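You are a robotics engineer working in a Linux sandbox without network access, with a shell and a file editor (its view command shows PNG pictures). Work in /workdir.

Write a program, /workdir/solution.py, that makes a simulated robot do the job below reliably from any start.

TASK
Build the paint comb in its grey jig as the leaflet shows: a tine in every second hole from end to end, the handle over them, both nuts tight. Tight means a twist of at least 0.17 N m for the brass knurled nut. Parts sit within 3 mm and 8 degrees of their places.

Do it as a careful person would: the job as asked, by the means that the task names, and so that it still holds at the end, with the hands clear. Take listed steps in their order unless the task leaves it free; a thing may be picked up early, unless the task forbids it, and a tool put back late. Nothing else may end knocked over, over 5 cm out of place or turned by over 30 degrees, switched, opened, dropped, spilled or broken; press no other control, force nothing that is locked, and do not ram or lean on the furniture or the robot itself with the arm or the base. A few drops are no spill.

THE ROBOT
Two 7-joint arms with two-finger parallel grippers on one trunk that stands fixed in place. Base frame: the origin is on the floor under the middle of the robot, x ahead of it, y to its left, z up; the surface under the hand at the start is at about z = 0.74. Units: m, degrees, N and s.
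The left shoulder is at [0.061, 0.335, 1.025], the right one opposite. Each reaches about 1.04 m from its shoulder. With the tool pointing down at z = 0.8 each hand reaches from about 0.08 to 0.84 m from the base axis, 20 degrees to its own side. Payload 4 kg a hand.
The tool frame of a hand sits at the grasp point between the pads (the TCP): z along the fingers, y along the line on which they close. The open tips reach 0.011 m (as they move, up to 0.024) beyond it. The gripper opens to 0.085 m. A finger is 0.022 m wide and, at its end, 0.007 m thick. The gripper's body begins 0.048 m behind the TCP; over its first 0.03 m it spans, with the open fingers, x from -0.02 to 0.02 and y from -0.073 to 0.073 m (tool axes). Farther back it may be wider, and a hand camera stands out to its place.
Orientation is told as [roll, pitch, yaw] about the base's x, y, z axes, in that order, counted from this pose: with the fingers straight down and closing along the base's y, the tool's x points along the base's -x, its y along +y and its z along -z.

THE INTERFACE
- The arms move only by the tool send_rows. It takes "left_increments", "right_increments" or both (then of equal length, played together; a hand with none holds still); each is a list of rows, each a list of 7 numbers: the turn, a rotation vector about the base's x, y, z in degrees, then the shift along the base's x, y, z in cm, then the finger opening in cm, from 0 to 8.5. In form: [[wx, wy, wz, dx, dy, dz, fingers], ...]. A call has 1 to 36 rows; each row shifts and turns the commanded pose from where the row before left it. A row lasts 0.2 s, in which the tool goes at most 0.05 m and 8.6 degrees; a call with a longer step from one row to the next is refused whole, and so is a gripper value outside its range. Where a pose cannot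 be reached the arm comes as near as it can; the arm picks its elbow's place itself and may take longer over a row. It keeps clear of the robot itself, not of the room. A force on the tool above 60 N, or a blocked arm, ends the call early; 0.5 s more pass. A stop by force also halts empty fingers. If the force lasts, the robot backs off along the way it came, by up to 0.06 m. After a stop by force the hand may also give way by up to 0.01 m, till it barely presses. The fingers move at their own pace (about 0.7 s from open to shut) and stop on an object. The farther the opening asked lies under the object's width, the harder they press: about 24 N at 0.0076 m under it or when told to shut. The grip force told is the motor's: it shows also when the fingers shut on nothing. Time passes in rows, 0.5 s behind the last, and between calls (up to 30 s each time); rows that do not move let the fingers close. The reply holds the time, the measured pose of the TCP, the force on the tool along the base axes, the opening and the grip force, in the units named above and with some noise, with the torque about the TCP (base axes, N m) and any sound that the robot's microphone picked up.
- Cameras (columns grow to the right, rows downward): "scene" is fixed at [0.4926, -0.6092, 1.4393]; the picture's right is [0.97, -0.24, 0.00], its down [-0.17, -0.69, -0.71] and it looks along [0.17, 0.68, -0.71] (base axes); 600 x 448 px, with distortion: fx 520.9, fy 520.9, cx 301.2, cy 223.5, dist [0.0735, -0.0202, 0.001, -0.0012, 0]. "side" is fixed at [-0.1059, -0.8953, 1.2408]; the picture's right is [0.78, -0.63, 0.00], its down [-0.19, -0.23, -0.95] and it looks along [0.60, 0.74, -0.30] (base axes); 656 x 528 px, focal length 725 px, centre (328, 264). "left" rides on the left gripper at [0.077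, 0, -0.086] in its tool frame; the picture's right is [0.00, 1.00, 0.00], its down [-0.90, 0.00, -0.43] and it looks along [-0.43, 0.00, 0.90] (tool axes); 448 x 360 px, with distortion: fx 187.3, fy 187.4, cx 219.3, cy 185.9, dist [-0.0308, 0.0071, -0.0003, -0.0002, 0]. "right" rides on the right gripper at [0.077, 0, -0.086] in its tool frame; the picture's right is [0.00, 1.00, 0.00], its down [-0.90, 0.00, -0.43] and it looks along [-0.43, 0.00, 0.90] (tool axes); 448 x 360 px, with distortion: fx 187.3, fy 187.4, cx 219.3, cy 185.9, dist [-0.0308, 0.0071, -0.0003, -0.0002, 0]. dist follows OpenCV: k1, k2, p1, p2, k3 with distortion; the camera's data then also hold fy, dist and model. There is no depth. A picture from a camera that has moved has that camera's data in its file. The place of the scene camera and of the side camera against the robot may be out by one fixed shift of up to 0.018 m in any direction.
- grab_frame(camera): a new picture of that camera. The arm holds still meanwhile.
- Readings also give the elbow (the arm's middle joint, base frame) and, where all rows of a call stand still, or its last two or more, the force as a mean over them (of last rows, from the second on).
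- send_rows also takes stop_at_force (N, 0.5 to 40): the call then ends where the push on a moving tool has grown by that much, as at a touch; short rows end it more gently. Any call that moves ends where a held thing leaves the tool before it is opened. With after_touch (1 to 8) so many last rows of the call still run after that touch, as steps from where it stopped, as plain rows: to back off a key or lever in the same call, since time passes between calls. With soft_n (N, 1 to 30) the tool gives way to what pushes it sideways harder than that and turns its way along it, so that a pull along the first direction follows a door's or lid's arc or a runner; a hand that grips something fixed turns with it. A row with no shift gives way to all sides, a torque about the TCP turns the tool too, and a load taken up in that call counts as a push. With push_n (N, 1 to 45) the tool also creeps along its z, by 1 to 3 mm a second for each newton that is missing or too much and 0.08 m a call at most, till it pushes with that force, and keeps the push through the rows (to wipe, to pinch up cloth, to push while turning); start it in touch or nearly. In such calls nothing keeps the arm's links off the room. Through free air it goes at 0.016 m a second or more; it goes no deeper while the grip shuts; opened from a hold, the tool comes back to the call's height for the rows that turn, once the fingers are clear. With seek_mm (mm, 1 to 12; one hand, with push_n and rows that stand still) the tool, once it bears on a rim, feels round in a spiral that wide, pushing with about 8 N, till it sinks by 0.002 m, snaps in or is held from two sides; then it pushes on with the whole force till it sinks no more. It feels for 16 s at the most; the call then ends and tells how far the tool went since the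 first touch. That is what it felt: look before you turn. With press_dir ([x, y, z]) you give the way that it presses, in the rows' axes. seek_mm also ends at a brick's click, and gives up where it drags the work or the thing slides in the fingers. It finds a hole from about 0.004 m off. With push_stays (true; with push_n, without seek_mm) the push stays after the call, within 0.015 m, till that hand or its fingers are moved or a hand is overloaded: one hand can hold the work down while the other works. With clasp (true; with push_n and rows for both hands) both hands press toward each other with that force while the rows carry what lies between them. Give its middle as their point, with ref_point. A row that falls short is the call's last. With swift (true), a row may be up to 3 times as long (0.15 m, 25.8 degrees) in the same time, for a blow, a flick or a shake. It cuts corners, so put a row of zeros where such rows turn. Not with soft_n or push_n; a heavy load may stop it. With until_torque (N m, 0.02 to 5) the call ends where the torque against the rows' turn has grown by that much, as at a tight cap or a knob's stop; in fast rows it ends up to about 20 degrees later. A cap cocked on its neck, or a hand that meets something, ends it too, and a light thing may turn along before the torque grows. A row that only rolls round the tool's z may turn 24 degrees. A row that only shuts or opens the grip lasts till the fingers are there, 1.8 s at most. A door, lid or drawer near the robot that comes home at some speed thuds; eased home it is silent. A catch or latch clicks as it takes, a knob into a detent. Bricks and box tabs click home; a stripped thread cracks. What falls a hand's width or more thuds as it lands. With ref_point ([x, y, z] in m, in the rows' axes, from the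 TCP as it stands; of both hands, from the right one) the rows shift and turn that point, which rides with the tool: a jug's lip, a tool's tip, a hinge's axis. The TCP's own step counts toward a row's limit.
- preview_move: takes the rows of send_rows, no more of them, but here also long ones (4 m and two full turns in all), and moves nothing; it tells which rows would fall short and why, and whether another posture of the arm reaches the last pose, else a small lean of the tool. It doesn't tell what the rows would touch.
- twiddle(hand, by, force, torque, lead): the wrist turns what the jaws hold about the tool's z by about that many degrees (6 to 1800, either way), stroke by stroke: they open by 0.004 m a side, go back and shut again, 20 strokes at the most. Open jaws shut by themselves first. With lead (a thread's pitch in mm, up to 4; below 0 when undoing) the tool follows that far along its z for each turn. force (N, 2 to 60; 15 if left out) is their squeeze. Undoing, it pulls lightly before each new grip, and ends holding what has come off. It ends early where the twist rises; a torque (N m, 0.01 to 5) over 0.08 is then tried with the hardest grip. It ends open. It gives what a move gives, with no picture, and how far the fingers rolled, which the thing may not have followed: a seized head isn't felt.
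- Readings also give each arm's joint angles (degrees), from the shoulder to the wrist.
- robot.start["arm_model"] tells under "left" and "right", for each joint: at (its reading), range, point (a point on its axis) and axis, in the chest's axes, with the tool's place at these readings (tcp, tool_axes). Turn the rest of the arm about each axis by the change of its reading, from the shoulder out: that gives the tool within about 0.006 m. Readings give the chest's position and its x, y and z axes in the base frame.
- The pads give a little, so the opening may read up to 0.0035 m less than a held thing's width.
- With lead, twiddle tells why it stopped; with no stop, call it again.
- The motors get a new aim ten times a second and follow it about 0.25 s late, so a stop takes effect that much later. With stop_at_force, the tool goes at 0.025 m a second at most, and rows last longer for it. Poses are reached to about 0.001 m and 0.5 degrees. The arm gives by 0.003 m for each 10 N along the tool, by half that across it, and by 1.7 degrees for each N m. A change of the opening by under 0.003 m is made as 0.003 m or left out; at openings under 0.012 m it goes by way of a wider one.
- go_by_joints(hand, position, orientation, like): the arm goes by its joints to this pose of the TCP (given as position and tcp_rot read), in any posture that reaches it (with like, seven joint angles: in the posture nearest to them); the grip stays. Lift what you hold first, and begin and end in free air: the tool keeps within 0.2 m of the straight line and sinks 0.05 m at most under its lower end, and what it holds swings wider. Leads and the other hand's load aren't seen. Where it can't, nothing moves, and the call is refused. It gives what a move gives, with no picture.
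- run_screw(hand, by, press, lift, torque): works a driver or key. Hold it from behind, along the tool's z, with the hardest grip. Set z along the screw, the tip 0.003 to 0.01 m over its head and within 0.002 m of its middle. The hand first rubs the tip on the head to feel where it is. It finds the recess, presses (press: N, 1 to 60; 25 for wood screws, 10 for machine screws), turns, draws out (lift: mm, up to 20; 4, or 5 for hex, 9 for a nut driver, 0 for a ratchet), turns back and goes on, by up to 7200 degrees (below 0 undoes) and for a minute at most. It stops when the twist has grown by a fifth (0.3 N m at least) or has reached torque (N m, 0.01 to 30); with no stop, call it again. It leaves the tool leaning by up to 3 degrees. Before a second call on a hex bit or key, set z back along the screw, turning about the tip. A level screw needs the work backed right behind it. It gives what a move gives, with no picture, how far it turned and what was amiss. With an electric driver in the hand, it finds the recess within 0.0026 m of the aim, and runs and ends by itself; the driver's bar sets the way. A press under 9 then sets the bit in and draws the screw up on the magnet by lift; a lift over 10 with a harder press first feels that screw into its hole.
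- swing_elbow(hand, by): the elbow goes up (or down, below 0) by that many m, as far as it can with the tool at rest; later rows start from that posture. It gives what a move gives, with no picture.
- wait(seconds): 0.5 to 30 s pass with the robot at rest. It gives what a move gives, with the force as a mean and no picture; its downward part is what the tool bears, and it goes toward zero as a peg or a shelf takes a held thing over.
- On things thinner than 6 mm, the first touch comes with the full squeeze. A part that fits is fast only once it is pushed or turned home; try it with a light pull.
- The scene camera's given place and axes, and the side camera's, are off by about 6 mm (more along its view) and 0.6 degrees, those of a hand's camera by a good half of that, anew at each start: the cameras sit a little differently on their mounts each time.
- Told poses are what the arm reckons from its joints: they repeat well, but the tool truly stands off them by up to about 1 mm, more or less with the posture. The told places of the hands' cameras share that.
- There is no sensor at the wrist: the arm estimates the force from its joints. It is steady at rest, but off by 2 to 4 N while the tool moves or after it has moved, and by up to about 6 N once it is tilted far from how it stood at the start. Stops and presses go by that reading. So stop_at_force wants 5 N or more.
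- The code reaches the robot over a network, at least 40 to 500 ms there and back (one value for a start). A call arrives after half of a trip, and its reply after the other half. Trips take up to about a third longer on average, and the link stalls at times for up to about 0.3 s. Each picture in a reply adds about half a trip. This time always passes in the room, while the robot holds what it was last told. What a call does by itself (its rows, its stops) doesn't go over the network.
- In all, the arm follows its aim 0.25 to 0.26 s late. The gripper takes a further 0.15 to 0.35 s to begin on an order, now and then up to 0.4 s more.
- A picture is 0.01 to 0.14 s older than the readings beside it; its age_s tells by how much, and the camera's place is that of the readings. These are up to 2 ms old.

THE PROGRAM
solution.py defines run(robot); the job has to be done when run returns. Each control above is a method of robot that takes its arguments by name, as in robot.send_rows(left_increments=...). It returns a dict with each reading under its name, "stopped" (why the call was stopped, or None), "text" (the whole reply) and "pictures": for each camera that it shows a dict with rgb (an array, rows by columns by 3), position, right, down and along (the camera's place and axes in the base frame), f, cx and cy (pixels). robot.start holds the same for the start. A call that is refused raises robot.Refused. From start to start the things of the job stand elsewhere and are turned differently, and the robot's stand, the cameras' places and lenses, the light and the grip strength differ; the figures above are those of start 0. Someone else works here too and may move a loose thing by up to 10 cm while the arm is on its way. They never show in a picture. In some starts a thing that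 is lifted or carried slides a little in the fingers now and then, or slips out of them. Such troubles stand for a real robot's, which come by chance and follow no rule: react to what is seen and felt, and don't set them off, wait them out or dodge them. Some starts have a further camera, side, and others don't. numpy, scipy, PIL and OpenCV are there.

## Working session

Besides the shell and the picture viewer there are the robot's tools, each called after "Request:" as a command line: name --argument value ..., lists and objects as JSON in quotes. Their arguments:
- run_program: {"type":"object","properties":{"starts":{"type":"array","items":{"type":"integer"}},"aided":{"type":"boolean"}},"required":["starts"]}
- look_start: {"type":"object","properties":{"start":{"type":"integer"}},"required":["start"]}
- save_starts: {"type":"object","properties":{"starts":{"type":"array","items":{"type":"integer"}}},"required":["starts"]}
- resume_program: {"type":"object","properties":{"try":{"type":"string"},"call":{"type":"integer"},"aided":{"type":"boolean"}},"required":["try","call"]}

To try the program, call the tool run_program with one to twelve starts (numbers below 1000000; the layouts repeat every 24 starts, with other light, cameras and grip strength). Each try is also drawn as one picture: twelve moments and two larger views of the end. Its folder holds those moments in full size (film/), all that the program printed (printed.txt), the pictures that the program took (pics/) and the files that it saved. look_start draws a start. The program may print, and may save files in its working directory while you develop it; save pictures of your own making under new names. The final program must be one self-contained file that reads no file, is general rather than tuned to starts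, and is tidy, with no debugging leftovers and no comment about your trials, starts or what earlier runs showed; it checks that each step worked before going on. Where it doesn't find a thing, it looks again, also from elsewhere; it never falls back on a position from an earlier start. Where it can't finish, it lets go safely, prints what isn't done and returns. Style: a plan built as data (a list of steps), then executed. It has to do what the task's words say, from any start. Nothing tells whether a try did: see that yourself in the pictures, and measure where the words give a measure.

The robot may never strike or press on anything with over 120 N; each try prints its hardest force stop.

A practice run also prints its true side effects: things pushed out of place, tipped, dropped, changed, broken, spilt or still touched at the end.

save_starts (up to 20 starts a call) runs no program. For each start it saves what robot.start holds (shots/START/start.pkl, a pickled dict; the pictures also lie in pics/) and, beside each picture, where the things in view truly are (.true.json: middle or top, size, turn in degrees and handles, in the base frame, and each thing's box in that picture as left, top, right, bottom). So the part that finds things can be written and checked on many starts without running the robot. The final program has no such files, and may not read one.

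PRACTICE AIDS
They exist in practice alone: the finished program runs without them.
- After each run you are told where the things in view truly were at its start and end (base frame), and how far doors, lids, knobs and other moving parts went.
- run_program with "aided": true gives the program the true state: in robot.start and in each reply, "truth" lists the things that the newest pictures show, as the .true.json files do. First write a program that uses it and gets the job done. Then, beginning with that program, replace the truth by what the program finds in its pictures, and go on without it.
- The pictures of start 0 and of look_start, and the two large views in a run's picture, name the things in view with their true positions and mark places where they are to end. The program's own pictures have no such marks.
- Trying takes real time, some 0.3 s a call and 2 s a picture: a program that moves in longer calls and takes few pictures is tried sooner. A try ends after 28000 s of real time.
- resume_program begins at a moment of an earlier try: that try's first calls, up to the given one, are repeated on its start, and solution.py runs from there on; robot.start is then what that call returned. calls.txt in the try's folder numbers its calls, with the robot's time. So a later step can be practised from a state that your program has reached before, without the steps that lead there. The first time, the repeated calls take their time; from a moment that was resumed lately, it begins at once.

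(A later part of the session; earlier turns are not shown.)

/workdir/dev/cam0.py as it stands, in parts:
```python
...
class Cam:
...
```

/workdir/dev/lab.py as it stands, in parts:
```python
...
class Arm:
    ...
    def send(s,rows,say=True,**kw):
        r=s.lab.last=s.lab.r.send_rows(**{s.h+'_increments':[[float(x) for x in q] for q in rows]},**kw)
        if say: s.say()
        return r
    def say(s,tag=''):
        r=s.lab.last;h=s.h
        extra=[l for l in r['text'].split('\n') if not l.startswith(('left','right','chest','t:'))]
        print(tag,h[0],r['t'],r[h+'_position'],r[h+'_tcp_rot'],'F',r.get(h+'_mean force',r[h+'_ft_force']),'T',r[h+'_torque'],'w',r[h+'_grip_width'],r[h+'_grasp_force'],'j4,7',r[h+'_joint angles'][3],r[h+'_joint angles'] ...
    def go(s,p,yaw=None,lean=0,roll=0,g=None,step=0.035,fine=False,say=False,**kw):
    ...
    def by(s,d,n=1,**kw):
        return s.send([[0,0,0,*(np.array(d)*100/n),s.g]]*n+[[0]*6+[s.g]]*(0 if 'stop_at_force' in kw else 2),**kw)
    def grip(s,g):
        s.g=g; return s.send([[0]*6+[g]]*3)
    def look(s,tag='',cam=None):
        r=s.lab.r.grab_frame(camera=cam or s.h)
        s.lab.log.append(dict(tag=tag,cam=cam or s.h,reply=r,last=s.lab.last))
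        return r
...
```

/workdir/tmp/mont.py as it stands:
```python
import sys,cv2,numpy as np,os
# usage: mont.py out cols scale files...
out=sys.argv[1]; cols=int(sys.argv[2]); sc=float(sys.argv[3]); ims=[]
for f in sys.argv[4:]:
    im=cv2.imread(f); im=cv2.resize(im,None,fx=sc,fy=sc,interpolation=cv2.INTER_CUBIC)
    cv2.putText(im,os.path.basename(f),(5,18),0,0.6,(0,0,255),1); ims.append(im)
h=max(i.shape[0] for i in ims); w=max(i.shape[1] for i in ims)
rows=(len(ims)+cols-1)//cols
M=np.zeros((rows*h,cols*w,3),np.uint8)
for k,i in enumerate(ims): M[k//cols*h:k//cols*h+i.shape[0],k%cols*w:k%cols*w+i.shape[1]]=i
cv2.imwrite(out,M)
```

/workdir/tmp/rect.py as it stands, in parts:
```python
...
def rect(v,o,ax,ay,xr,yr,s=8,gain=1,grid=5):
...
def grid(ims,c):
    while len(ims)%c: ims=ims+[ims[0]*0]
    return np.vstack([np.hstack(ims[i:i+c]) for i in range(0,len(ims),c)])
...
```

Request:
run_program --starts '[1]'

```text
start 1: the program ran to its end; ended at 172 s after 69 calls; force stops 0; side effects: none; picture: runs/007_start1/film.png
truly, at the start (base frame, m): grey comb jig middle [0.678, 0.15, 0.77], turned -90.0 degrees; drilled comb bar middle [0.661, 0.422, 0.772], turned -13.0 degrees; green-headed tine middle [0.572, -0.101, 0.78], turned -89.0 degrees; green-headed tine middle [0.622, -0.1, 0.78], turned -89.0 degrees; green-headed tine middle [0.672, -0.098, 0.78], turned -89.0 degrees; green-headed tine middle [0.722, -0.097, 0.78], turned -89.0 degrees; green-headed tine middle [0.772, -0.096, 0.78], turned -89.0 degrees; teal comb handle middle [0.615, 0.569, 0.771], turned -176.0 degrees; brass knurled nut middle [0.616, -0.17, 0.754], turned -24.0 degrees; brass knurled nut middle [0.709, -0.06, 0.754], turned 59.0 degrees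; comb tine board middle [0.673, -0.143, 0.769], turned -89.0 degrees
truly, at the end (base frame, m): grey comb jig middle [0.678, 0.15, 0.77], turned -90.0 degrees; drilled comb bar middle [0.678, 0.15, 0.815], turned -90.0 degrees; green-headed tine middle [0.833, 0.245, 0.745], turned -2.0 degrees; green-headed tine middle [0.622, -0.1, 0.78], turned -89.0 degrees; green-headed tine middle [0.672, -0.099, 0.78], turned -89.0 degrees; green-headed tine middle [0.722, -0.097, 0.78], turned -89.0 degrees; green-headed tine middle [0.772, -0.096, 0.78], turned -89.0 degrees; teal comb handle middle [0.677, 0.149, 0.83], turned 89.0 degrees; brass knurled nut middle [0.629, -0.177, 0.754], turned -26.0 degrees; brass knurled nut middle [0.709, -0.06, 0.754], turned 59.0 degrees; comb bar board middle [0.622, 0.475, 0.744], turned -78.0 degrees; comb leaflet middle [0.941, 0.171, 0.873], turned -90.0 degrees; comb tine board middle [0.673, -0.144, 0.769], turned -89.0 degrees
.1 [0.6786, 0.1504, 0.8867] [-0.5, 0.1, 90.3] F [-0.98, 1.11, 0.81] T [-0.17, -0.25, 0.03] w 0.0299 0.1 j4,7 51.0 67.0  
 l 75.6 [0.678, 0.1497, 0.9371] [-0.5, 0.1, 90.2] F [-1.25, 1.32, 0.79] T [-0.18, -0.18, -0.13] w 0.0299 0.1 j4,7 45.4 67.7  
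go [ 0.616 -0.17   0.775] it0 r 83.4 [0.6187, -0.1693, 0.7813] [0.8, 0.0, -90.0] F [-0.44, 0.36, 10.57] T [-0.14, -0.38, 0.08] w 0.0418 1.8 j4,7 75.6 49.0  
 r 85.5 [0.6183, -0.1685, 0.7841] [1.0, 0.0, -89.9] F [-0.4, 1.02, 12.37] T [-0.3, -0.24, -0.03] w 0.0148 0.1 j4,7 75.7 49.0  
 r 87.0 [0.6159, -0.1705, 0.8062] [0.2, 0.0, -89.9] F [-1.44, 1.04, -0.23] T [-0.17, -0.1, -0.02] w 0.0144 0.0 j4,7 74.6 50.3  
 r 92.9 [0.4704, 0.0005, 0.7643] [0.0, -0.1, -90.0] F [-1.3, 1.0, 4.0] T [-0.29, -0.09, 0.1] w 0.0144 0.1 j4,7 88.1 23.0  
 r 94.6 [0.4705, 0.0006, 0.7633] [0.0, -0.1, -90.0] F [-1.29, 1.71, 1.67] T [-0.37, -0.15, 0.09] w 0.0403 0.1 j4,7 88.1 22.9  
 r 96.3 [0.4705, 0.0004, 0.8632] [-0.2, 0.0, -90.0] F [-1.36, 1.54, 1.0] T [-0.37, -0.03, 0.05] w 0.0403 0.0 j4,7 83.6 26.9  
go [0.47  0.    0.766] it0 l 104.0 [0.4693, 0.0001, 0.7663] [0.1, 0.1, 90.1] F [-0.04, 0.37, -0.3] T [0.0, 0.05, -0.03] w 0.04 0.0 j4,7 88.9 38.3  
 l 105.9 [0.4693, 0.0001, 0.7664] [0.1, 0.1, 90.1] F [0.1, 0.18, 0.13] T [0.03, 0.04, -0.03] w 0.0148 0.0 j4,7 88.9 38.3  
 l 107.6 [0.4697, 0.0006, 0.8868] [0.1, 0.1, 90.1] F [-0.84, 0.87, 0.87] T [-0.04, -0.1, -0.01] w 0.0151 0.2 j4,7 83.0 40.9  
go [0.678 0.244 0.875] it0 l 110.7 [0.6772, 0.2437, 0.874] [0.1, 0.1, 90.1] F [-0.91, 1.08, 0.75] T [-0.22, -0.17, -0.02] w 0.0148 0.1 j4,7 57.9 73.9  
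 l 113.3 [0.6774, 0.2433, 0.8534] [0.2, 0.1, 90.1] F [-1.0, 1.7, 0.1] T [-0.3, -0.21, 0.01] w 0.0148 0.1 j4,7 59.4 73.6  
t: 171.3
left_position: [0.6781, 0.2448, 0.8542]
left_tcp_rot: [-0.3, -0.1, 89.6]
left_ft_force: [-1.5, 0.9, 0.2]
left_mean force: [-1.5, 0.94, 0.23]
left_torque: [-0.19, -0.14, 0.0]
left_grip_width: 0.013
left_grasp_force: 0.1
left_joint angles: [0.4, 53.5, -17.3, 59.8, 15.0, 68.4, 74.0]
left_elbow: [0.3969, 0.333, 1.277]
right_position: [0.4491, -0.2994, 0.9197]
right_tcp_rot: [0.0, 0.1, -89.9]
right_ft_force: [0.3, 0.9, -0.1]
right_mean force: [0.25, 0.9, -0.09]
right_torque: [0.0, 0.12, -0.04]
right_grip_width: 0.0403
right_grasp_force: 0.0
right_joint angles: [-30.7, 27.8, -49.1, 106.7, 24.8, 56.8, 60.9]
right_elbow: [0.2209, -0.435, 1.3991]
chest position: [0.0001, -0.0002, 1.0248]
chest axes: [[1.0, 0.0, 0.0], [0.0, 1.0, 0.0], [0.0, 0.0, 1.0]]
fingers rolled: 720.0
strokes: 6
```

```bash
cd /workdir; head -c 4500 runs/007*/printed.txt
```

```text
go [0.6614 0.4227 0.776 ] it0 l 6.7 [0.6611, 0.4226, 0.776] [0.1, 0.0, 167.3] F [-0.66, 1.34, 0.62] T [-0.37, -0.27, -0.03] w 0.0454 0.1 j4,7 68.2 21.7  
 l 8.6 [0.6611, 0.4228, 0.7761] [0.1, 0.0, 167.3] F [-0.77, 2.24, 1.46] T [-0.34, -0.07, -0.05] w 0.0281 36.4 j4,7 68.3 21.6  
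 l 10.3 [0.6614, 0.4223, 0.8457] [0.1, 0.0, 167.3] F [-0.68, 0.63, 0.64] T [-0.2, -0.14, -0.08] w 0.0281 36.8 j4,7 64.9 21.6  
go [0.678 0.15  0.84 ] it0 l 13.8 [0.6785, 0.1499, 0.8396] [-0.1, 0.1, 90.2] F [-0.42, 1.17, -0.74] T [-0.26, 0.04, 0.07] w 0.0281 37.0 j4,7 54.0 65.8  
 l 17.0 [0.6788, 0.1508, 0.8192] [-0.1, 0.0, 90.2] F [0.0, 0.6, 1.0] T [-0.06, -0.11, 0.21] w 0.0281 36.4 j4,7 55.1 65.5 stopped in row 10 (left hand): the force on the tool changed by as much as was asked; the commanded pose now lies on the row's line, as far along as the tool got ["stopped in row 10 (left hand): the force on the tool changed by as much as was asked; the commanded pose now lies on the row's line, as far along as the tool got"]
 l 19.0 [0.6788, 0.1508, 0.8193] [0.0, 0.0, 90.2] F [-0.18, 0.84, 0.98] T [-0.14, -0.14, 0.23] w 0.0403 0.0 j4,7 55.1 65.5  
 l 20.5 [0.6783, 0.1502, 0.8792] [0.0, 0.0, 90.2] F [-0.6, 1.53, 0.96] T [-0.15, -0.08, -0.08] w 0.0403 0.0 j4,7 50.8 66.3  
go [ 0.572 -0.101  0.825] it0 l 25.8 [0.5723, -0.1012, 0.8248] [0.0, 0.1, 0.1] F [-0.25, 1.79, -0.36] T [-0.36, -0.21, -0.01] w 0.0302 0.2 j4,7 44.8 127.1  
 l 28.2 [0.5724, -0.101, 0.8249] [0.0, 0.1, 0.1] F [-0.82, 1.38, -0.45] T [-0.25, -0.35, 0.02] w 0.013 29.7 j4,7 44.9 127.1  
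 l 30.1 [0.5721, -0.1012, 0.9002] [0.0, 0.1, 0.1] F [-0.74, 1.42, 0.36] T [-0.23, -0.02, 0.0] w 0.013 29.7 j4,7 37.7 129.3  
go [0.678 0.15  0.89 ] it0 l 32.8 [0.6777, 0.1504, 0.8895] [-0.1, 0.0, 0.0] F [-0.65, 2.01, 0.57] T [-0.29, -0.17, 0.02] w 0.013 29.8 j4,7 49.5 150.1  
 l 35.2 [0.6778, 0.1498, 0.8713] [-0.1, 0.1, 0.0] F [-1.0, 2.2, 1.1] T [-0.4, -0.18, 0.17] w 0.013 29.7 j4,7 51.1 149.5  
go [0.678 0.151 0.89 ] it0 l 36.8 [0.6782, 0.1517, 0.8902] [-0.1, 0.0, 0.0] F [-1.12, 1.61, 0.32] T [-0.27, -0.1, -0.13] w 0.013 29.7 j4,7 49.4 150.3  
 l 38.9 [0.6783, 0.1508, 0.8712] [-0.1, 0.1, 0.0] F [-1.5, 1.8, 1.1] T [-0.32, -0.25, 0.17] w 0.013 29.9 j4,7 51.1 149.7  
go [0.678 0.152 0.89 ] it0 l 40.6 [0.6775, 0.1524, 0.8911] [0.1, -0.4, 0.0] F [-0.66, 0.79, -0.42] T [-0.06, -0.14, 0.01] w 0.013 29.7 j4,7 50.4 149.9  
 l 42.7 [0.6775, 0.1525, 0.8726] [0.0, -0.4, 0.0] F [-0.9, 0.2, 1.2] T [-0.18, -0.09, 0.15] w 0.013 29.9 j4,7 52.1 149.4  
go [0.678 0.153 0.89 ] it0 l 44.3 [0.6784, 0.1533, 0.8906] [-0.1, 0.0, 0.0] F [-1.05, 1.38, 0.6] T [-0.31, -0.1, -0.01] w 0.013 29.5 j4,7 49.5 150.4  
 l 46.4 [0.6779, 0.1532, 0.8718] [-0.2, 0.0, 0.0] F [-1.2, -0.9, 1.6] T [-0.1, -0.28, 0.21] w 0.013 29.4 j4,7 51.5 149.9  
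go [0.678 0.154 0.89 ] it0 l 48.0 [0.6788, 0.1537, 0.8897] [0.2, 0.2, 0.0] F [-0.54, 1.08, 0.26] T [-0.22, -0.05, 0.08] w 0.013 29.5 j4,7 49.0 150.5  
go [0.678 0.15  0.89 ] it0 l 49.4 [0.6779, 0.1509, 0.89] [0.0, -0.2, 0.0] F [-0.56, 1.72, -0.18] T [-0.25, -0.23, -0.06] w 0.013 28.7 j4,7 49.9 150.1  
 l 51.0 [0.6774, 0.1506, 0.8818] [0.0, -0.2, 0.0] F [-0.3, 1.6, 1.4] T [-0.18, -0.06, 0.03] w 0.013 29.5 j4,7 50.8 149.8 stopped in row 4 (left hand): the force on the tool changed by as much as was asked; the commanded pose now lies on the row's line, as far along as the tool got ["stopped in row 4 (left hand): the force on the tool changed by as much as was asked; the commanded pose now lies on the row's line, as far along as the tool got"]
 l 52.9 [0.6773, 0.1504, 0.8816] [0.0, -0.2, -0.1] F [-0.27, 1.48, 1.47] T [-0.17, -0.05, 0.03] w 0.0216 0.0 j4,7 50.8 149.8  ['heard: thud']
 l 54.4 [0.6776, 0.1502, 0.9418] [0.0, -0.2, -0.1] F [-1.87, 1.33, 1.22] T [-0.21, -0.41, -0.06] w 0.0216 0.1 j4,7 43.9 151.7  
go [0.6143 0.5695 0.797 ] it0 l 62.4 [0.6147, 0.5695, 0.7974] [-0.1, 0.0, -175.9] F [-0.35, 1.45, 0.47] T [-0.24, -0.09, 0.05] w 0.0407 0.1 j4,7 69.0 22.6  
 l 64.1 [0.6147, 0.5697, 0.7977] [0.3, 0.2, -175.9] F [-1.04, 1.14, 1.01] T [-0.3, -0.12, 0.06] w 0.018 37.0 j4,7 68.9 23.0  
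 l 65.8 [0.6145, 0.5694, 0.8976] [0.3, 0.1, -175.9] F [-1.18, 1.09, -0.69] T [-0.33, -0.31, 0.01] w 0.018 37.1 j4,7 62.7 22.3  
go [0.678 0.15  0.895] it0 l 69.8 [0.678, 0.149, 0.8947] [-0.4, 0.1, 90.2] F [-1.01, 0.92, 0.0] T [-0.35, -0.05, -0.05] w 0.018 36.9 j4,7 50.2 67.1  
 l 71.9 [0.6786, 0.1503, 0.8866] [-0.5, 0.1, 90.3] F [-1.0, 1.2, 0.3] T [-0.18, -0.24, 0.04] w 0.018 37.2 j4,7 51.0 67.0 stopped in row 6 (left hand): t
```

```bash
cd /workdir; P=runs/007_start1/pics; F=($(ls $P/*.png)); python3 tmp/mont.py tmp/a.png 4 1.1 ${F[@]:4:16}; python3 - <<'E'
import cv2,numpy as np,glob
F=sorted(glob.glob('/workdir/runs/007_start1/pics/*.png'))[4:]
ims=[cv2.resize(cv2.imread(f)[150:250,170:270],None,fx=4,fy=4,interpolation=cv2.INTER_CUBIC) for f in F[4:9]]
cv2.imwrite('/workdir/tmp/b.png',np.hstack(ims))
E
```

```text
(no output)
```

View /workdir/tmp/a.png

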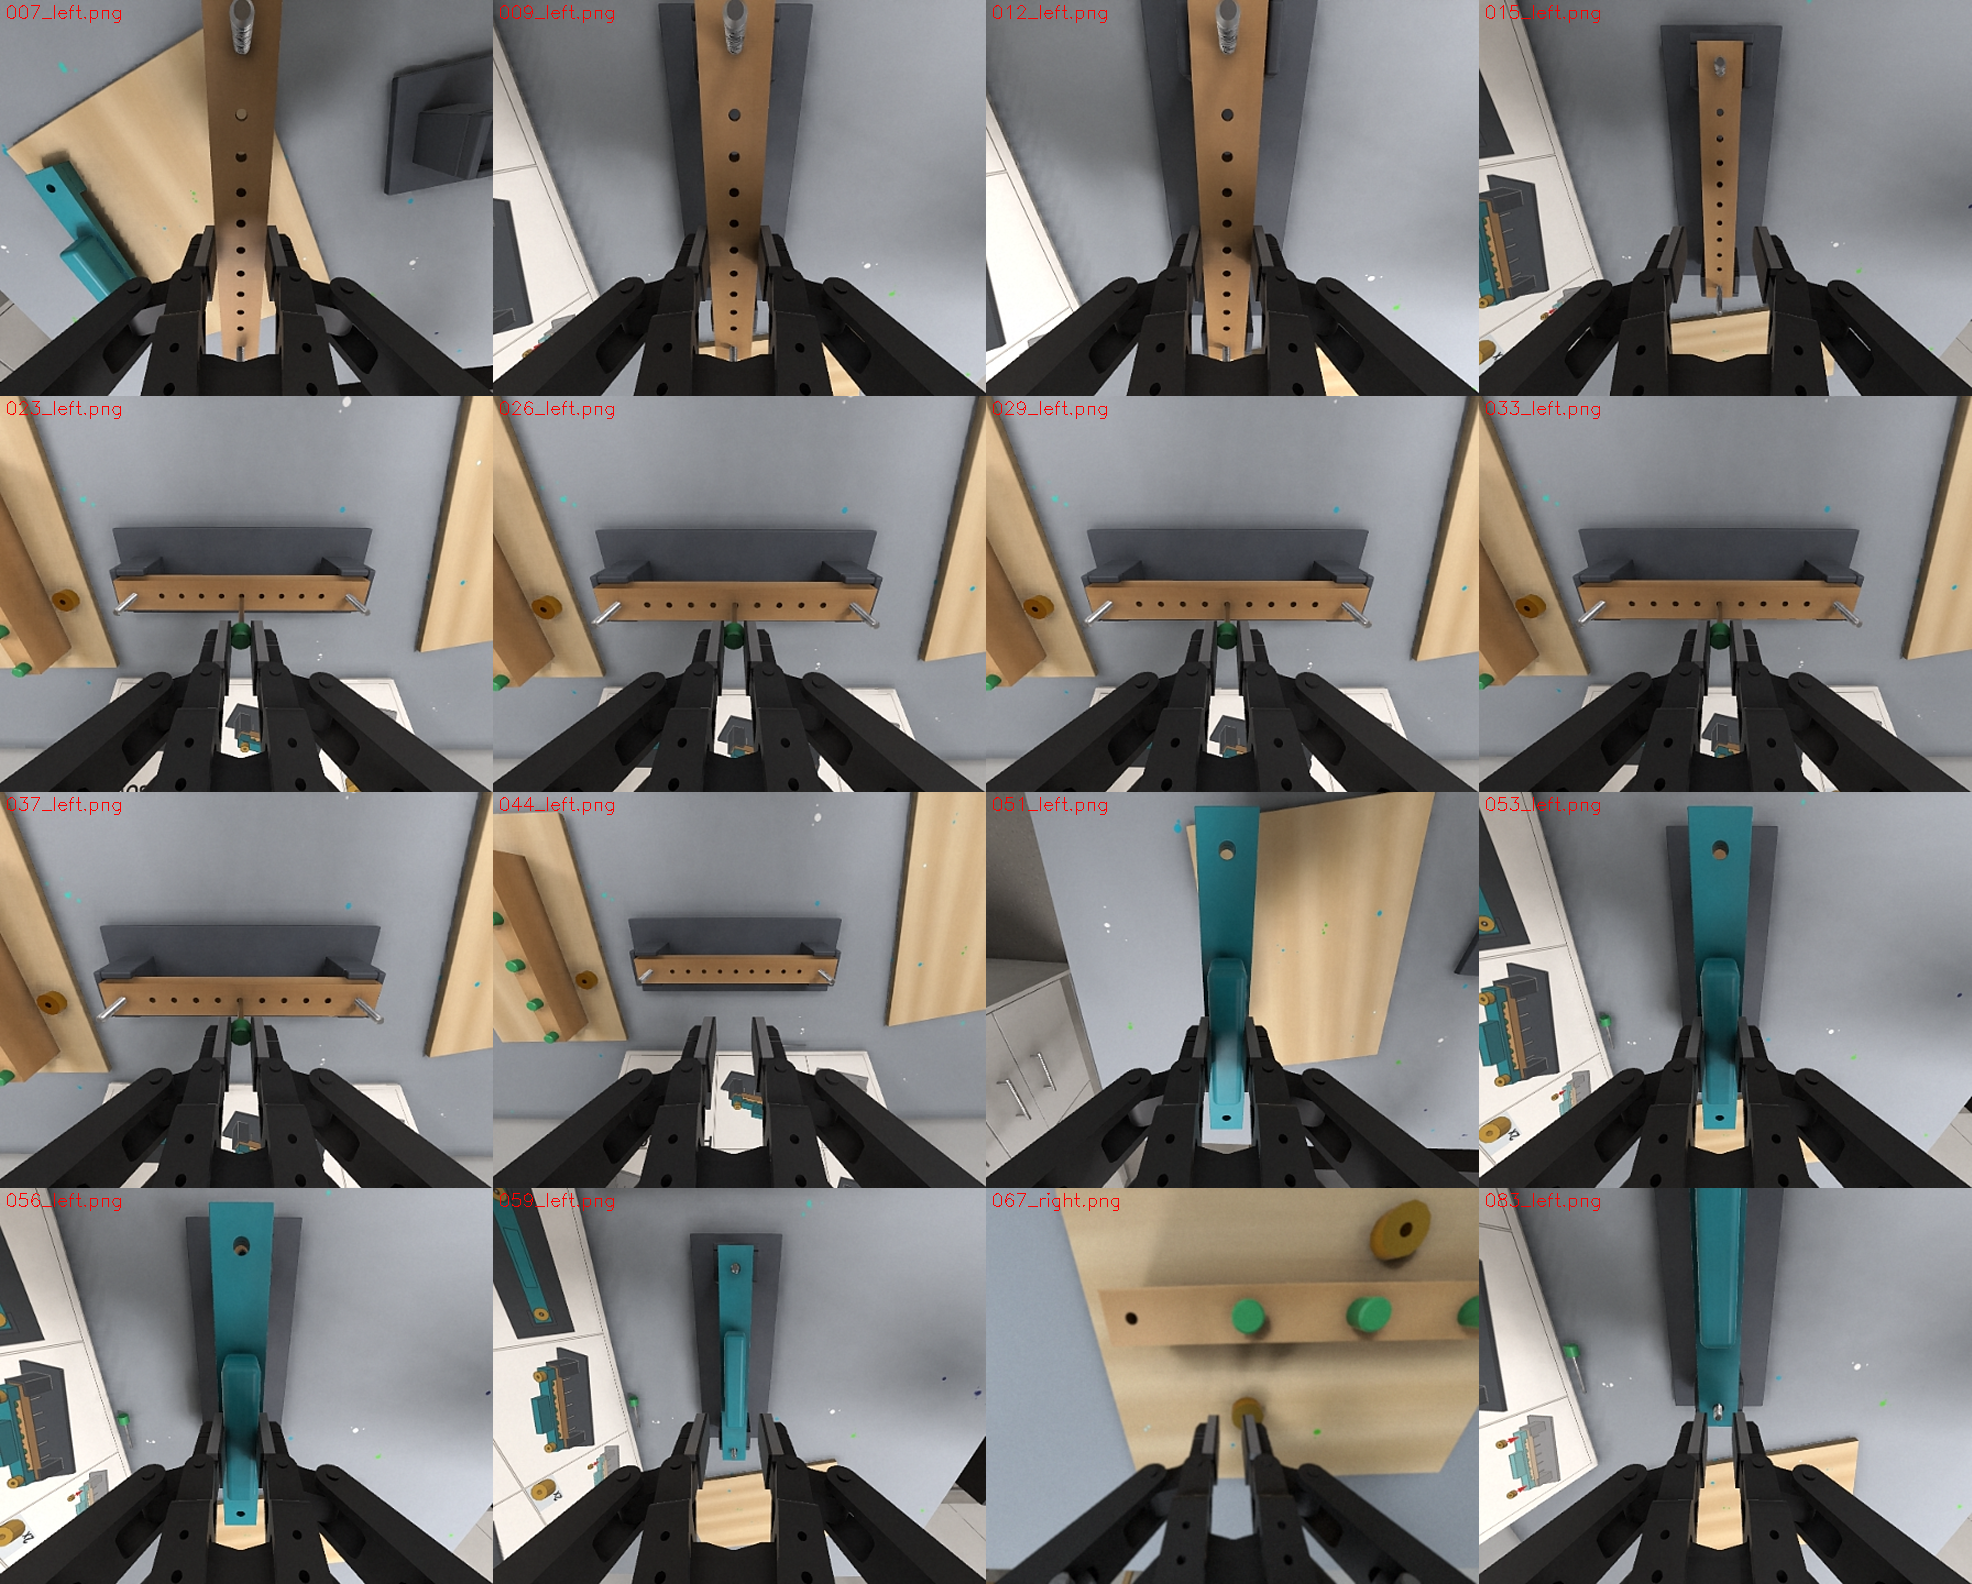

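View /workdir/tmp/b.png

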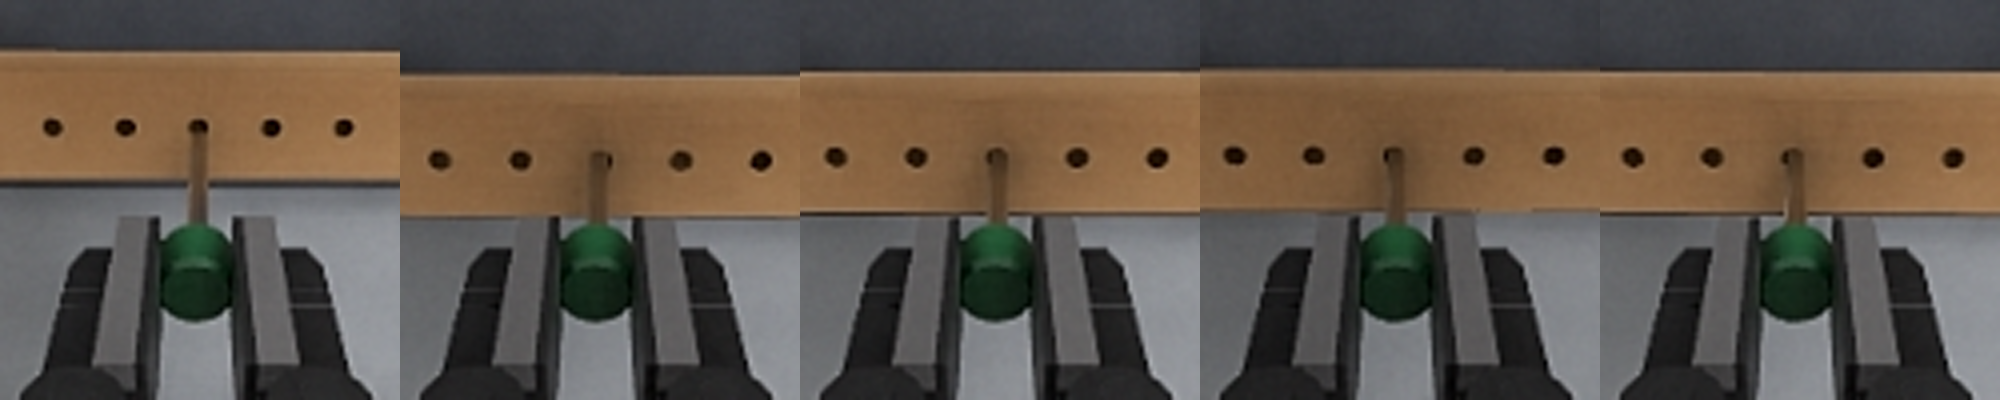

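```bash
cd /workdir; sed -n '42,69p' runs/007*/calls.txt | tr '\n' ';'; cat > dev/e5.py <<'E'
def exp(lab,L,R):
    n=[0.629,-0.177]
    R.grip(4); R.go([*n,0.806],-90); R.by([0,0,-0.031],8,stop_at_force=6); R.grip(1.5); R.by([0,0,0.03],2); R.look('nutheld')
    R.go([0.47,0.0,0.85],-90); R.go([0.47,0.0,0.772],-90); R.by([0,0,-0.012],4,stop_at_force=6); R.grip(4); R.by([0,0,0.1],3); R.go([0.45,-0.3,0.92],-90)
    L.go([0.47,0.0,0.85],270,g=4); L.go([0.47,0.0,0.766],270,say=True); L.grip(1.5); L.by([0,0,0.12],3)
    L.go([0.677,0.244,0.875],270,say=True); L.look('nutover')
    L.by([0,0,-0.02],8,stop_at_force=6); L.look('nuton')
    for k in range(3):
        L.send([[0,0,-22.5,0,0,-0.00625,1.5]]*12+[[0]*6+[1.5]]*2,until_torque=0.15)
        L.grip(3.3); L.look('open')
        L.send([[0,0,22.5,0,0,0,3.3]]*12); L.look('back')
        L.grip(1.5)
E
cat dev/lab.py dev/e5.py > solution.py
```

```text
42 70.0 s grab_frame;43 71.9 s send_rows;44 72.1 s grab_frame;45 74.1 s send_rows;46 75.6 s send_rows;47 75.8 s grab_frame;48 78.2 s send_rows;49 81.7 s send_rows;50 83.4 s send_rows;51 85.5 s send_rows;52 87.0 s send_rows;53 87.2 s grab_frame;54 89.5 s send_rows;55 91.3 s send_rows;56 92.9 s send_rows;57 94.6 s send_rows;58 96.3 s send_rows;59 99.2 s send_rows;60 102.3 s send_rows;61 104.0 s send_rows;62 105.9 s send_rows;63 107.6 s send_rows;64 110.7 s send_rows;65 110.8 s grab_frame;66 113.3 s send_rows;67 113.5 s grab_frame;68 171.3 s twiddle;69 171.5 s grab_frame;
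```

Request:
resume_program --try "007_start1" --call 52

```text
start 1: the program ran to its end; ended at 166 s after 38 calls; force stops 0; side effects: cb nut0 on the floor; picture: runs/008_start1/film.png
truly, at the start (base frame, m): grey comb jig middle [0.678, 0.15, 0.77], turned -90.0 degrees; drilled comb bar middle [0.661, 0.422, 0.772], turned -13.0 degrees; green-headed tine middle [0.572, -0.101, 0.78], turned -89.0 degrees; green-headed tine middle [0.622, -0.1, 0.78], turned -89.0 degrees; green-headed tine middle [0.672, -0.098, 0.78], turned -89.0 degrees; green-headed tine middle [0.722, -0.097, 0.78], turned -89.0 degrees; green-headed tine middle [0.772, -0.096, 0.78], turned -89.0 degrees; teal comb handle middle [0.615, 0.569, 0.771], turned -176.0 degrees; brass knurled nut middle [0.616, -0.17, 0.754], turned -24.0 degrees; brass knurled nut middle [0.709, -0.06, 0.754], turned 59.0 degrees; comb tine board middle [0.673, -0.143, 0.769], turned -89.0 degrees
truly, at the end (base frame, m): grey comb jig middle [0.678, 0.15, 0.77], turned -90.0 degrees; drilled comb bar middle [0.678, 0.149, 0.815], turned -90.0 degrees; green-headed tine middle [0.833, 0.245, 0.745], turned -2.0 degrees; green-headed tine middle [0.616, -0.078, 0.78], turned -102.0 degrees; green-headed tine middle [0.666, -0.081, 0.78], turned -110.0 degrees; green-headed tine middle [0.715, -0.086, 0.78], turned -95.0 degrees; green-headed tine middle [0.765, -0.09, 0.78], turned -95.0 degrees; teal comb handle middle [0.678, 0.149, 0.83], turned 90.0 degrees; brass knurled nut middle [0.069, 0.23, 0.005], turned -94.0 degrees; comb bar board middle [0.622, 0.475, 0.744], turned -78.0 degrees; comb leaflet middle [0.941, 0.171, 0.873], turned -90.0 degrees;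 comb tine board middle [0.662, -0.127, 0.769], turned -95.0 degrees
0004, 0.8858] [0.1, 0.1, -90.0] F [-2.25, 1.67, -0.29] T [-0.23, -0.44, 0.07] w 0.0248 32.2 j4,7 84.2 -113.2  
go [0.677 0.244 0.875] it0 l 122.0 [0.6772, 0.2436, 0.8748] [0.0, -0.1, -90.1] F [-0.36, 0.97, -0.23] T [-0.12, -0.19, 0.02] w 0.0248 32.0 j4,7 59.2 -85.6  
 l 124.4 [0.6771, 0.2433, 0.8647] [-0.1, -0.1, -90.1] F [-1.2, -0.3, 1.2] T [-0.02, -0.13, 0.21] w 0.0248 32.1 j4,7 59.9 -85.5 stopped in row 7 (left hand): the force on the tool changed by as much as was asked; the commanded pose now lies on the row's line, as far along as the tool got ["stopped in row 7 (left hand): the force on the tool changed by as much as was asked; the commanded pose now lies on the row's line, as far along as the tool got"]
 l 130.2 [0.6776, 0.244, 0.8641] [-0.4, -0.1, -0.1] F [-0.99, 0.57, 2.14] T [-0.19, -0.08, -0.04] w 0.0248 32.0 j4,7 58.2 144.3  
 l 131.9 [0.6775, 0.2438, 0.8635] [-0.3, -0.1, 0.0] F [-0.27, 0.4, 1.2] T [-0.09, 0.05, 0.06] w 0.0328 0.1 j4,7 58.3 144.2  
 l 136.9 [0.6776, 0.2427, 0.8634] [-0.2, 0.0, -89.9] F [-1.0, 1.1, 0.0] T [-0.27, -0.15, 0.08] w 0.0328 0.0 j4,7 60.6 -72.7  
 l 139.1 [0.6779, 0.2429, 0.8638] [-0.2, 0.0, -90.2] F [-0.44, 1.64, 0.89] T [-0.3, -0.12, 0.05] w 0.0151 0.2 j4,7 60.4 -72.5  
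 l 144.2 [0.6781, 0.2499, 0.8626] [0.4, -0.4, 0.1] F [-2.95, 7.29, 0.57] T [0.02, -0.3, 0.03] w 0.0158 4.7 j4,7 58.5 142.1  
 l 146.4 [0.6783, 0.25, 0.8625] [0.5, -0.4, -0.1] F [-1.06, 0.52, -0.78] T [-0.09, -0.29, -0.02] w 0.0331 0.0 j4,7 58.5 142.2  
 l 151.4 [0.6777, 0.243, 0.8622] [-0.1, -0.3, -90.0] F [-1.8, 1.2, 0.1] T [-0.28, -0.25, -0.03] w 0.0331 0.1 j4,7 60.7 -73.0  
 l 153.4 [0.6774, 0.2434, 0.8625] [-0.1, -0.3, -90.2] F [-1.8, 0.52, 0.66] T [-0.15, -0.15, -0.07] w 0.0158 1.6 j4,7 60.7 -72.8  
 l 156.7 [0.6789, 0.2496, 0.8634] [-1.1, 0.1, -178.8] F [-2.6, 3.1, 1.3] T [-0.23, -0.37, 0.13] w 0.0155 1.5 j4,7 58.9 -12.0 stopped in row 5 (left hand): the torque grew by the amount asked; the commanded pose is now the measured one ['stopped in row 5 (left hand): the torque grew by the amount asked; the commanded pose is now the measured one']
 l 158.4 [0.6783, 0.2486, 0.8625] [-1.1, 0.1, -178.7] F [-0.99, 2.23, 0.48] T [-0.3, -0.03, -0.01] w 0.0324 0.0 j4,7 59.0 -12.1  
 l 163.5 [0.6782, 0.2475, 0.8626] [-0.9, -0.1, 24.1] F [-1.0, -0.4, 1.1] T [-0.05, -0.11, -0.02] w 0.0324 0.1 j4,7 62.1 -175.3  ['heard: thud, thud']
 l 165.5 [0.6782, 0.2475, 0.8627] [-0.9, -0.1, 24.1] F [-0.95, -0.44, 1.12] T [-0.06, -0.1, -0.02] w 0.0144 0.0 j4,7 62.1 -175.3
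```

```bash
cd /workdir; ls runs; P=$(ls -d runs/008*)/pics; F=($(ls $P/*.png)); python3 tmp/mont.py tmp/a.png 4 1.1 ${F[@]: -9}
```

```text
003_start2
004_start1
005_start1
006_start1
007_start1
008_start1
```

View /workdir/tmp/a.png

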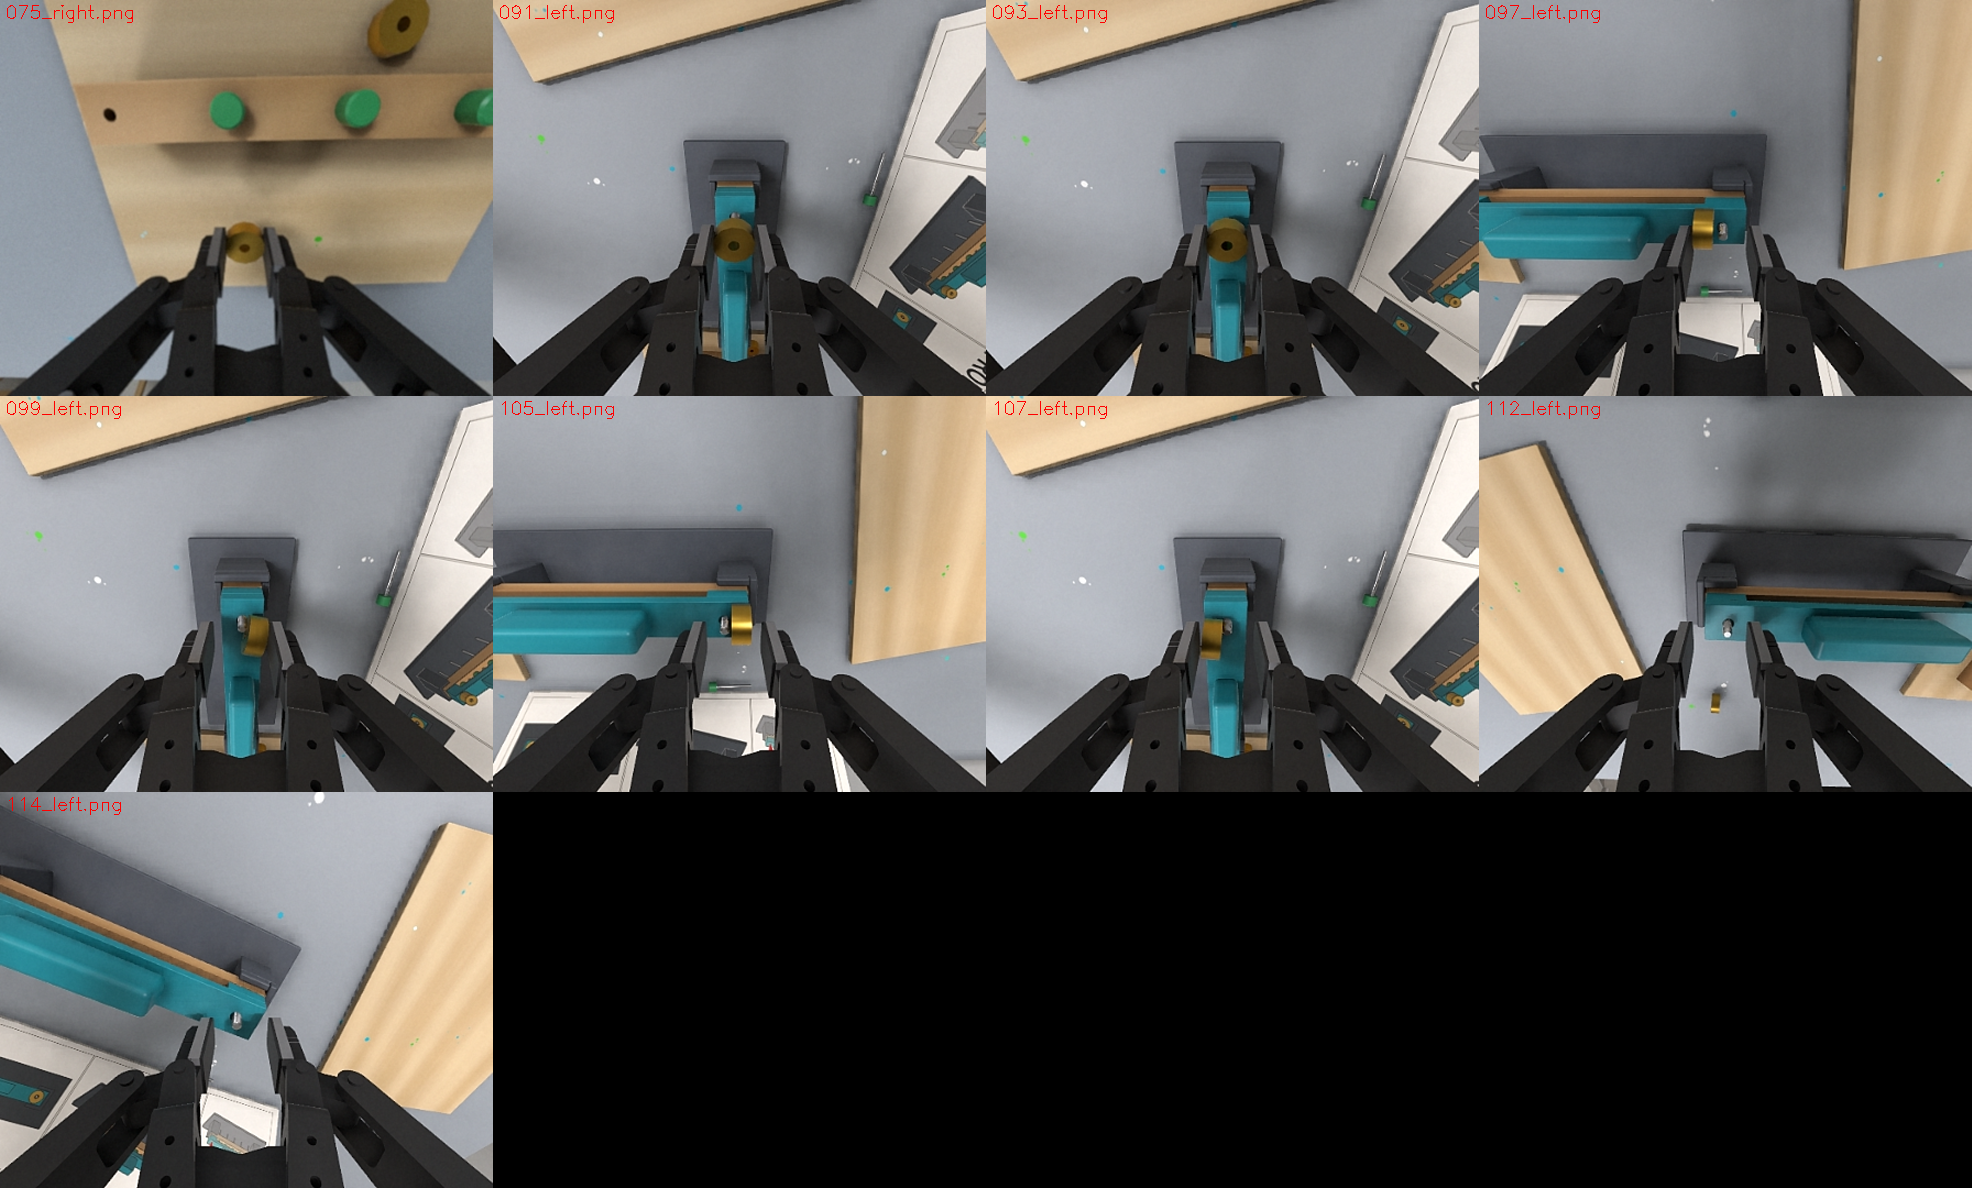

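```bash
cd /workdir; head -12 runs/008*/printed.txt | cut -c1-150; cat > tmp/r3.py <<'E'
from rect import *
log=pickle.load(open('/workdir/runs/008_start1/log.pkl','rb')); m=np.load('/workdir/tmp/m1.npy')[5:]
V=[Cam(e['reply']['pictures']['left'],m) for e in log if e['cam']=='left']
ims=[rect(V[k],[.678,.244,z],[1,0,0],[0,1,0],(-20,20),(-20,20),11,1.6) for k,z in ((0,.862),(1,.852),(1,.851),(2,.839),(2,.827),(3,.839),(4,.839),(6,.839))]
cv2.imwrite('/workdir/tmp/a.png',grid(ims,4))
E
cd tmp; python3 r3.py; cut -d' ' -f1,2,4 ../runs/008*/calls.txt | sed -n '52,72p' | tr '\n' ';'
```

```text
 r 88.9 [0.6157, -0.1699, 0.8055] [0.2, 0.0, -89.9] F [-1.62, 1.57, -0.03] T [-0.24, -0.17, -0.02] w 0.0403 0.1 j4,7 74.6 50.2  
 r 92.5 [0.6292, -0.177, 0.7749] [-0.3, -0.2, -89.8] F [-1.9, 3.4, 2.3] T [-0.44, -0.28, 0.19] w 0.0403 0.1 j4,7 72.1 51.6  
 r 94.2 [0.6293, -0.1771, 0.7751] [-0.2, -0.2, -89.8] F [-1.75, 3.56, 2.54] T [-0.49, -0.25, 0.2] w 0.0248 34.4 j4,7 72.1 51.6  
 r 95.8 [0.6292, -0.1766, 0.8046] [-0.3, -0.2, -89.8] F [-1.74, 1.73, -0.28] T [-0.25, -0.14, -0.03] w 0.0248 34.9 j4,7 71.1 52.6  
 r 101.8 [0.4707, 0.0002, 0.7662] [0.1, 0.1, -90.0] F [-2.1, 1.9, 2.1] T [-0.32, -0.19, 0.14] w 0.0248 34.1 j4,7 88.3 22.3 stopped in row 4 (right han
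 r 103.5 [0.4707, 0.0002, 0.7662] [0.1, 0.1, -90.0] F [-2.22, 1.94, 1.78] T [-0.32, -0.19, 0.15] w 0.0396 0.0 j4,7 88.3 22.3  
 r 105.2 [0.4706, -0.0006, 0.8663] [0.1, 0.1, -90.0] F [-2.06, 1.37, 0.51] T [-0.17, -0.15, 0.01] w 0.0396 0.1 j4,7 83.9 27.1  
go [0.47  0.    0.766] it0 l 115.5 [0.4704, -0.0003, 0.7653] [0.1, 0.1, -90.0] F [-1.37, 0.95, -0.65] T [-0.21, -0.27, 0.14] w 0.04 0.1 j4,7 89.8 -109
 l 117.2 [0.4704, -0.0003, 0.7655] [0.1, 0.1, -90.0] F [-1.73, 0.86, -0.17] T [-0.21, -0.26, 0.13] w 0.0248 32.1 j4,7 89.8 -109.1  
 l 118.9 [0.4703, -0.0004, 0.8858] [0.1, 0.1, -90.0] F [-2.25, 1.67, -0.29] T [-0.23, -0.44, 0.07] w 0.0248 32.2 j4,7 84.2 -113.2  
go [0.677 0.244 0.875] it0 l 122.0 [0.6772, 0.2436, 0.8748] [0.0, -0.1, -90.1] F [-0.36, 0.97, -0.23] T [-0.12, -0.19, 0.02] w 0.0248 32.0 j4,7 59.2 -
 l 124.4 [0.6771, 0.2433, 0.8647] [-0.1, -0.1, -90.1] F [-1.2, -0.3, 1.2] T [-0.02, -0.13, 0.21] w 0.0248 32.1 j4,7 59.9 -85.5 stopped in row 7 (left 
52 87.0 send_rows;53 88.9 send_rows;54 90.2 send_rows;55 92.5 send_rows;56 94.2 send_rows;57 95.8 send_rows;58 96.0 grab_frame;59 98.6 send_rows;60 100.3 send_rows;61 101.8 send_rows;62 103.5 send_rows;63 105.2 send_rows;64 108.1 send_rows;65 113.8 send_rows;66 115.5 send_rows;67 117.2 send_rows;68 118.9 send_rows;69 122.0 send_rows;70 122.2 grab_frame;71 124.4 send_rows;72 124.6 grab_frame;
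```

View /workdir/tmp/a.png

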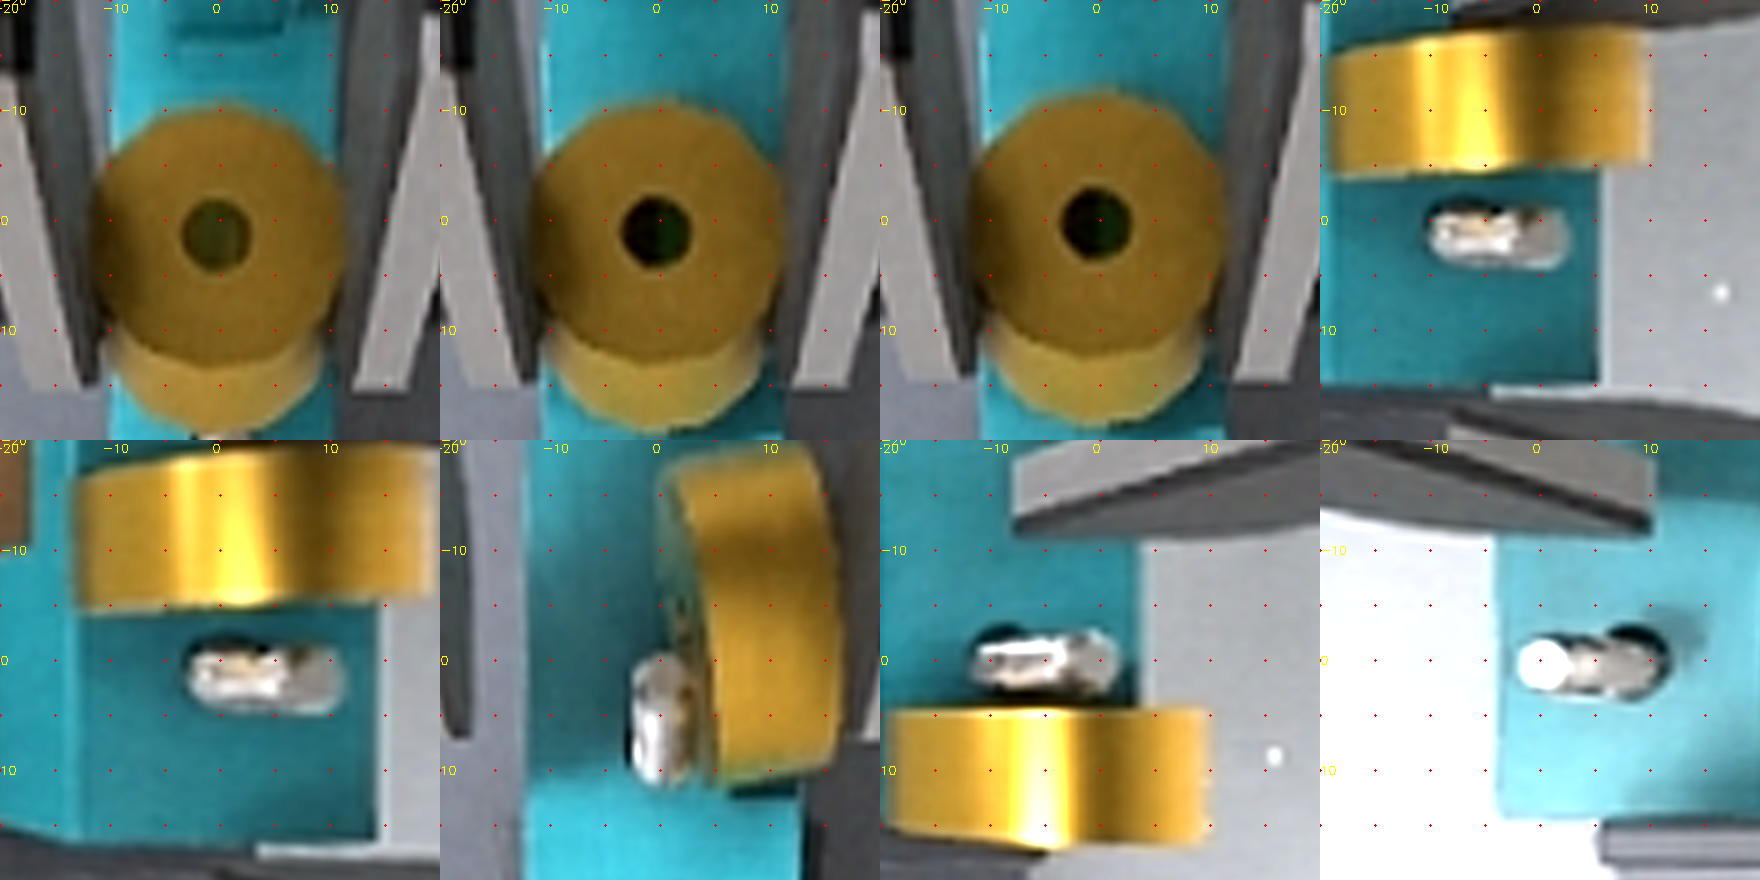

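```bash
cd /workdir; python3 - <<'E'
s=open('dev/lab.py').read()
s=s.replace("r['stopped'] or '',extra or '')","[e[:110] for e in extra] or '')")
open('dev/lab.py','w').write(s)
E
cat > dev/e6.py <<'E'
def exp(lab,L,R):
    L.g=1.5; L.yaw=270
    L.go([0.678,0.244,0.868],270,say=True)
    r=L.send([[0]*6+[1.5]]*4,push_n=8,seek_mm=3); print(r['text'][-400:]); L.look('seek')
    for k in range(3):
        L.send([[0,0,-22.5,0,0,0,1.5]]*4,push_n=6)
    L.look('turned')
    L.by([0,0,0.004],4,stop_at_force=6)
    L.look('pulled')
E
cat dev/lab.py dev/e6.py > solution.py
```

```text
(no output)
```

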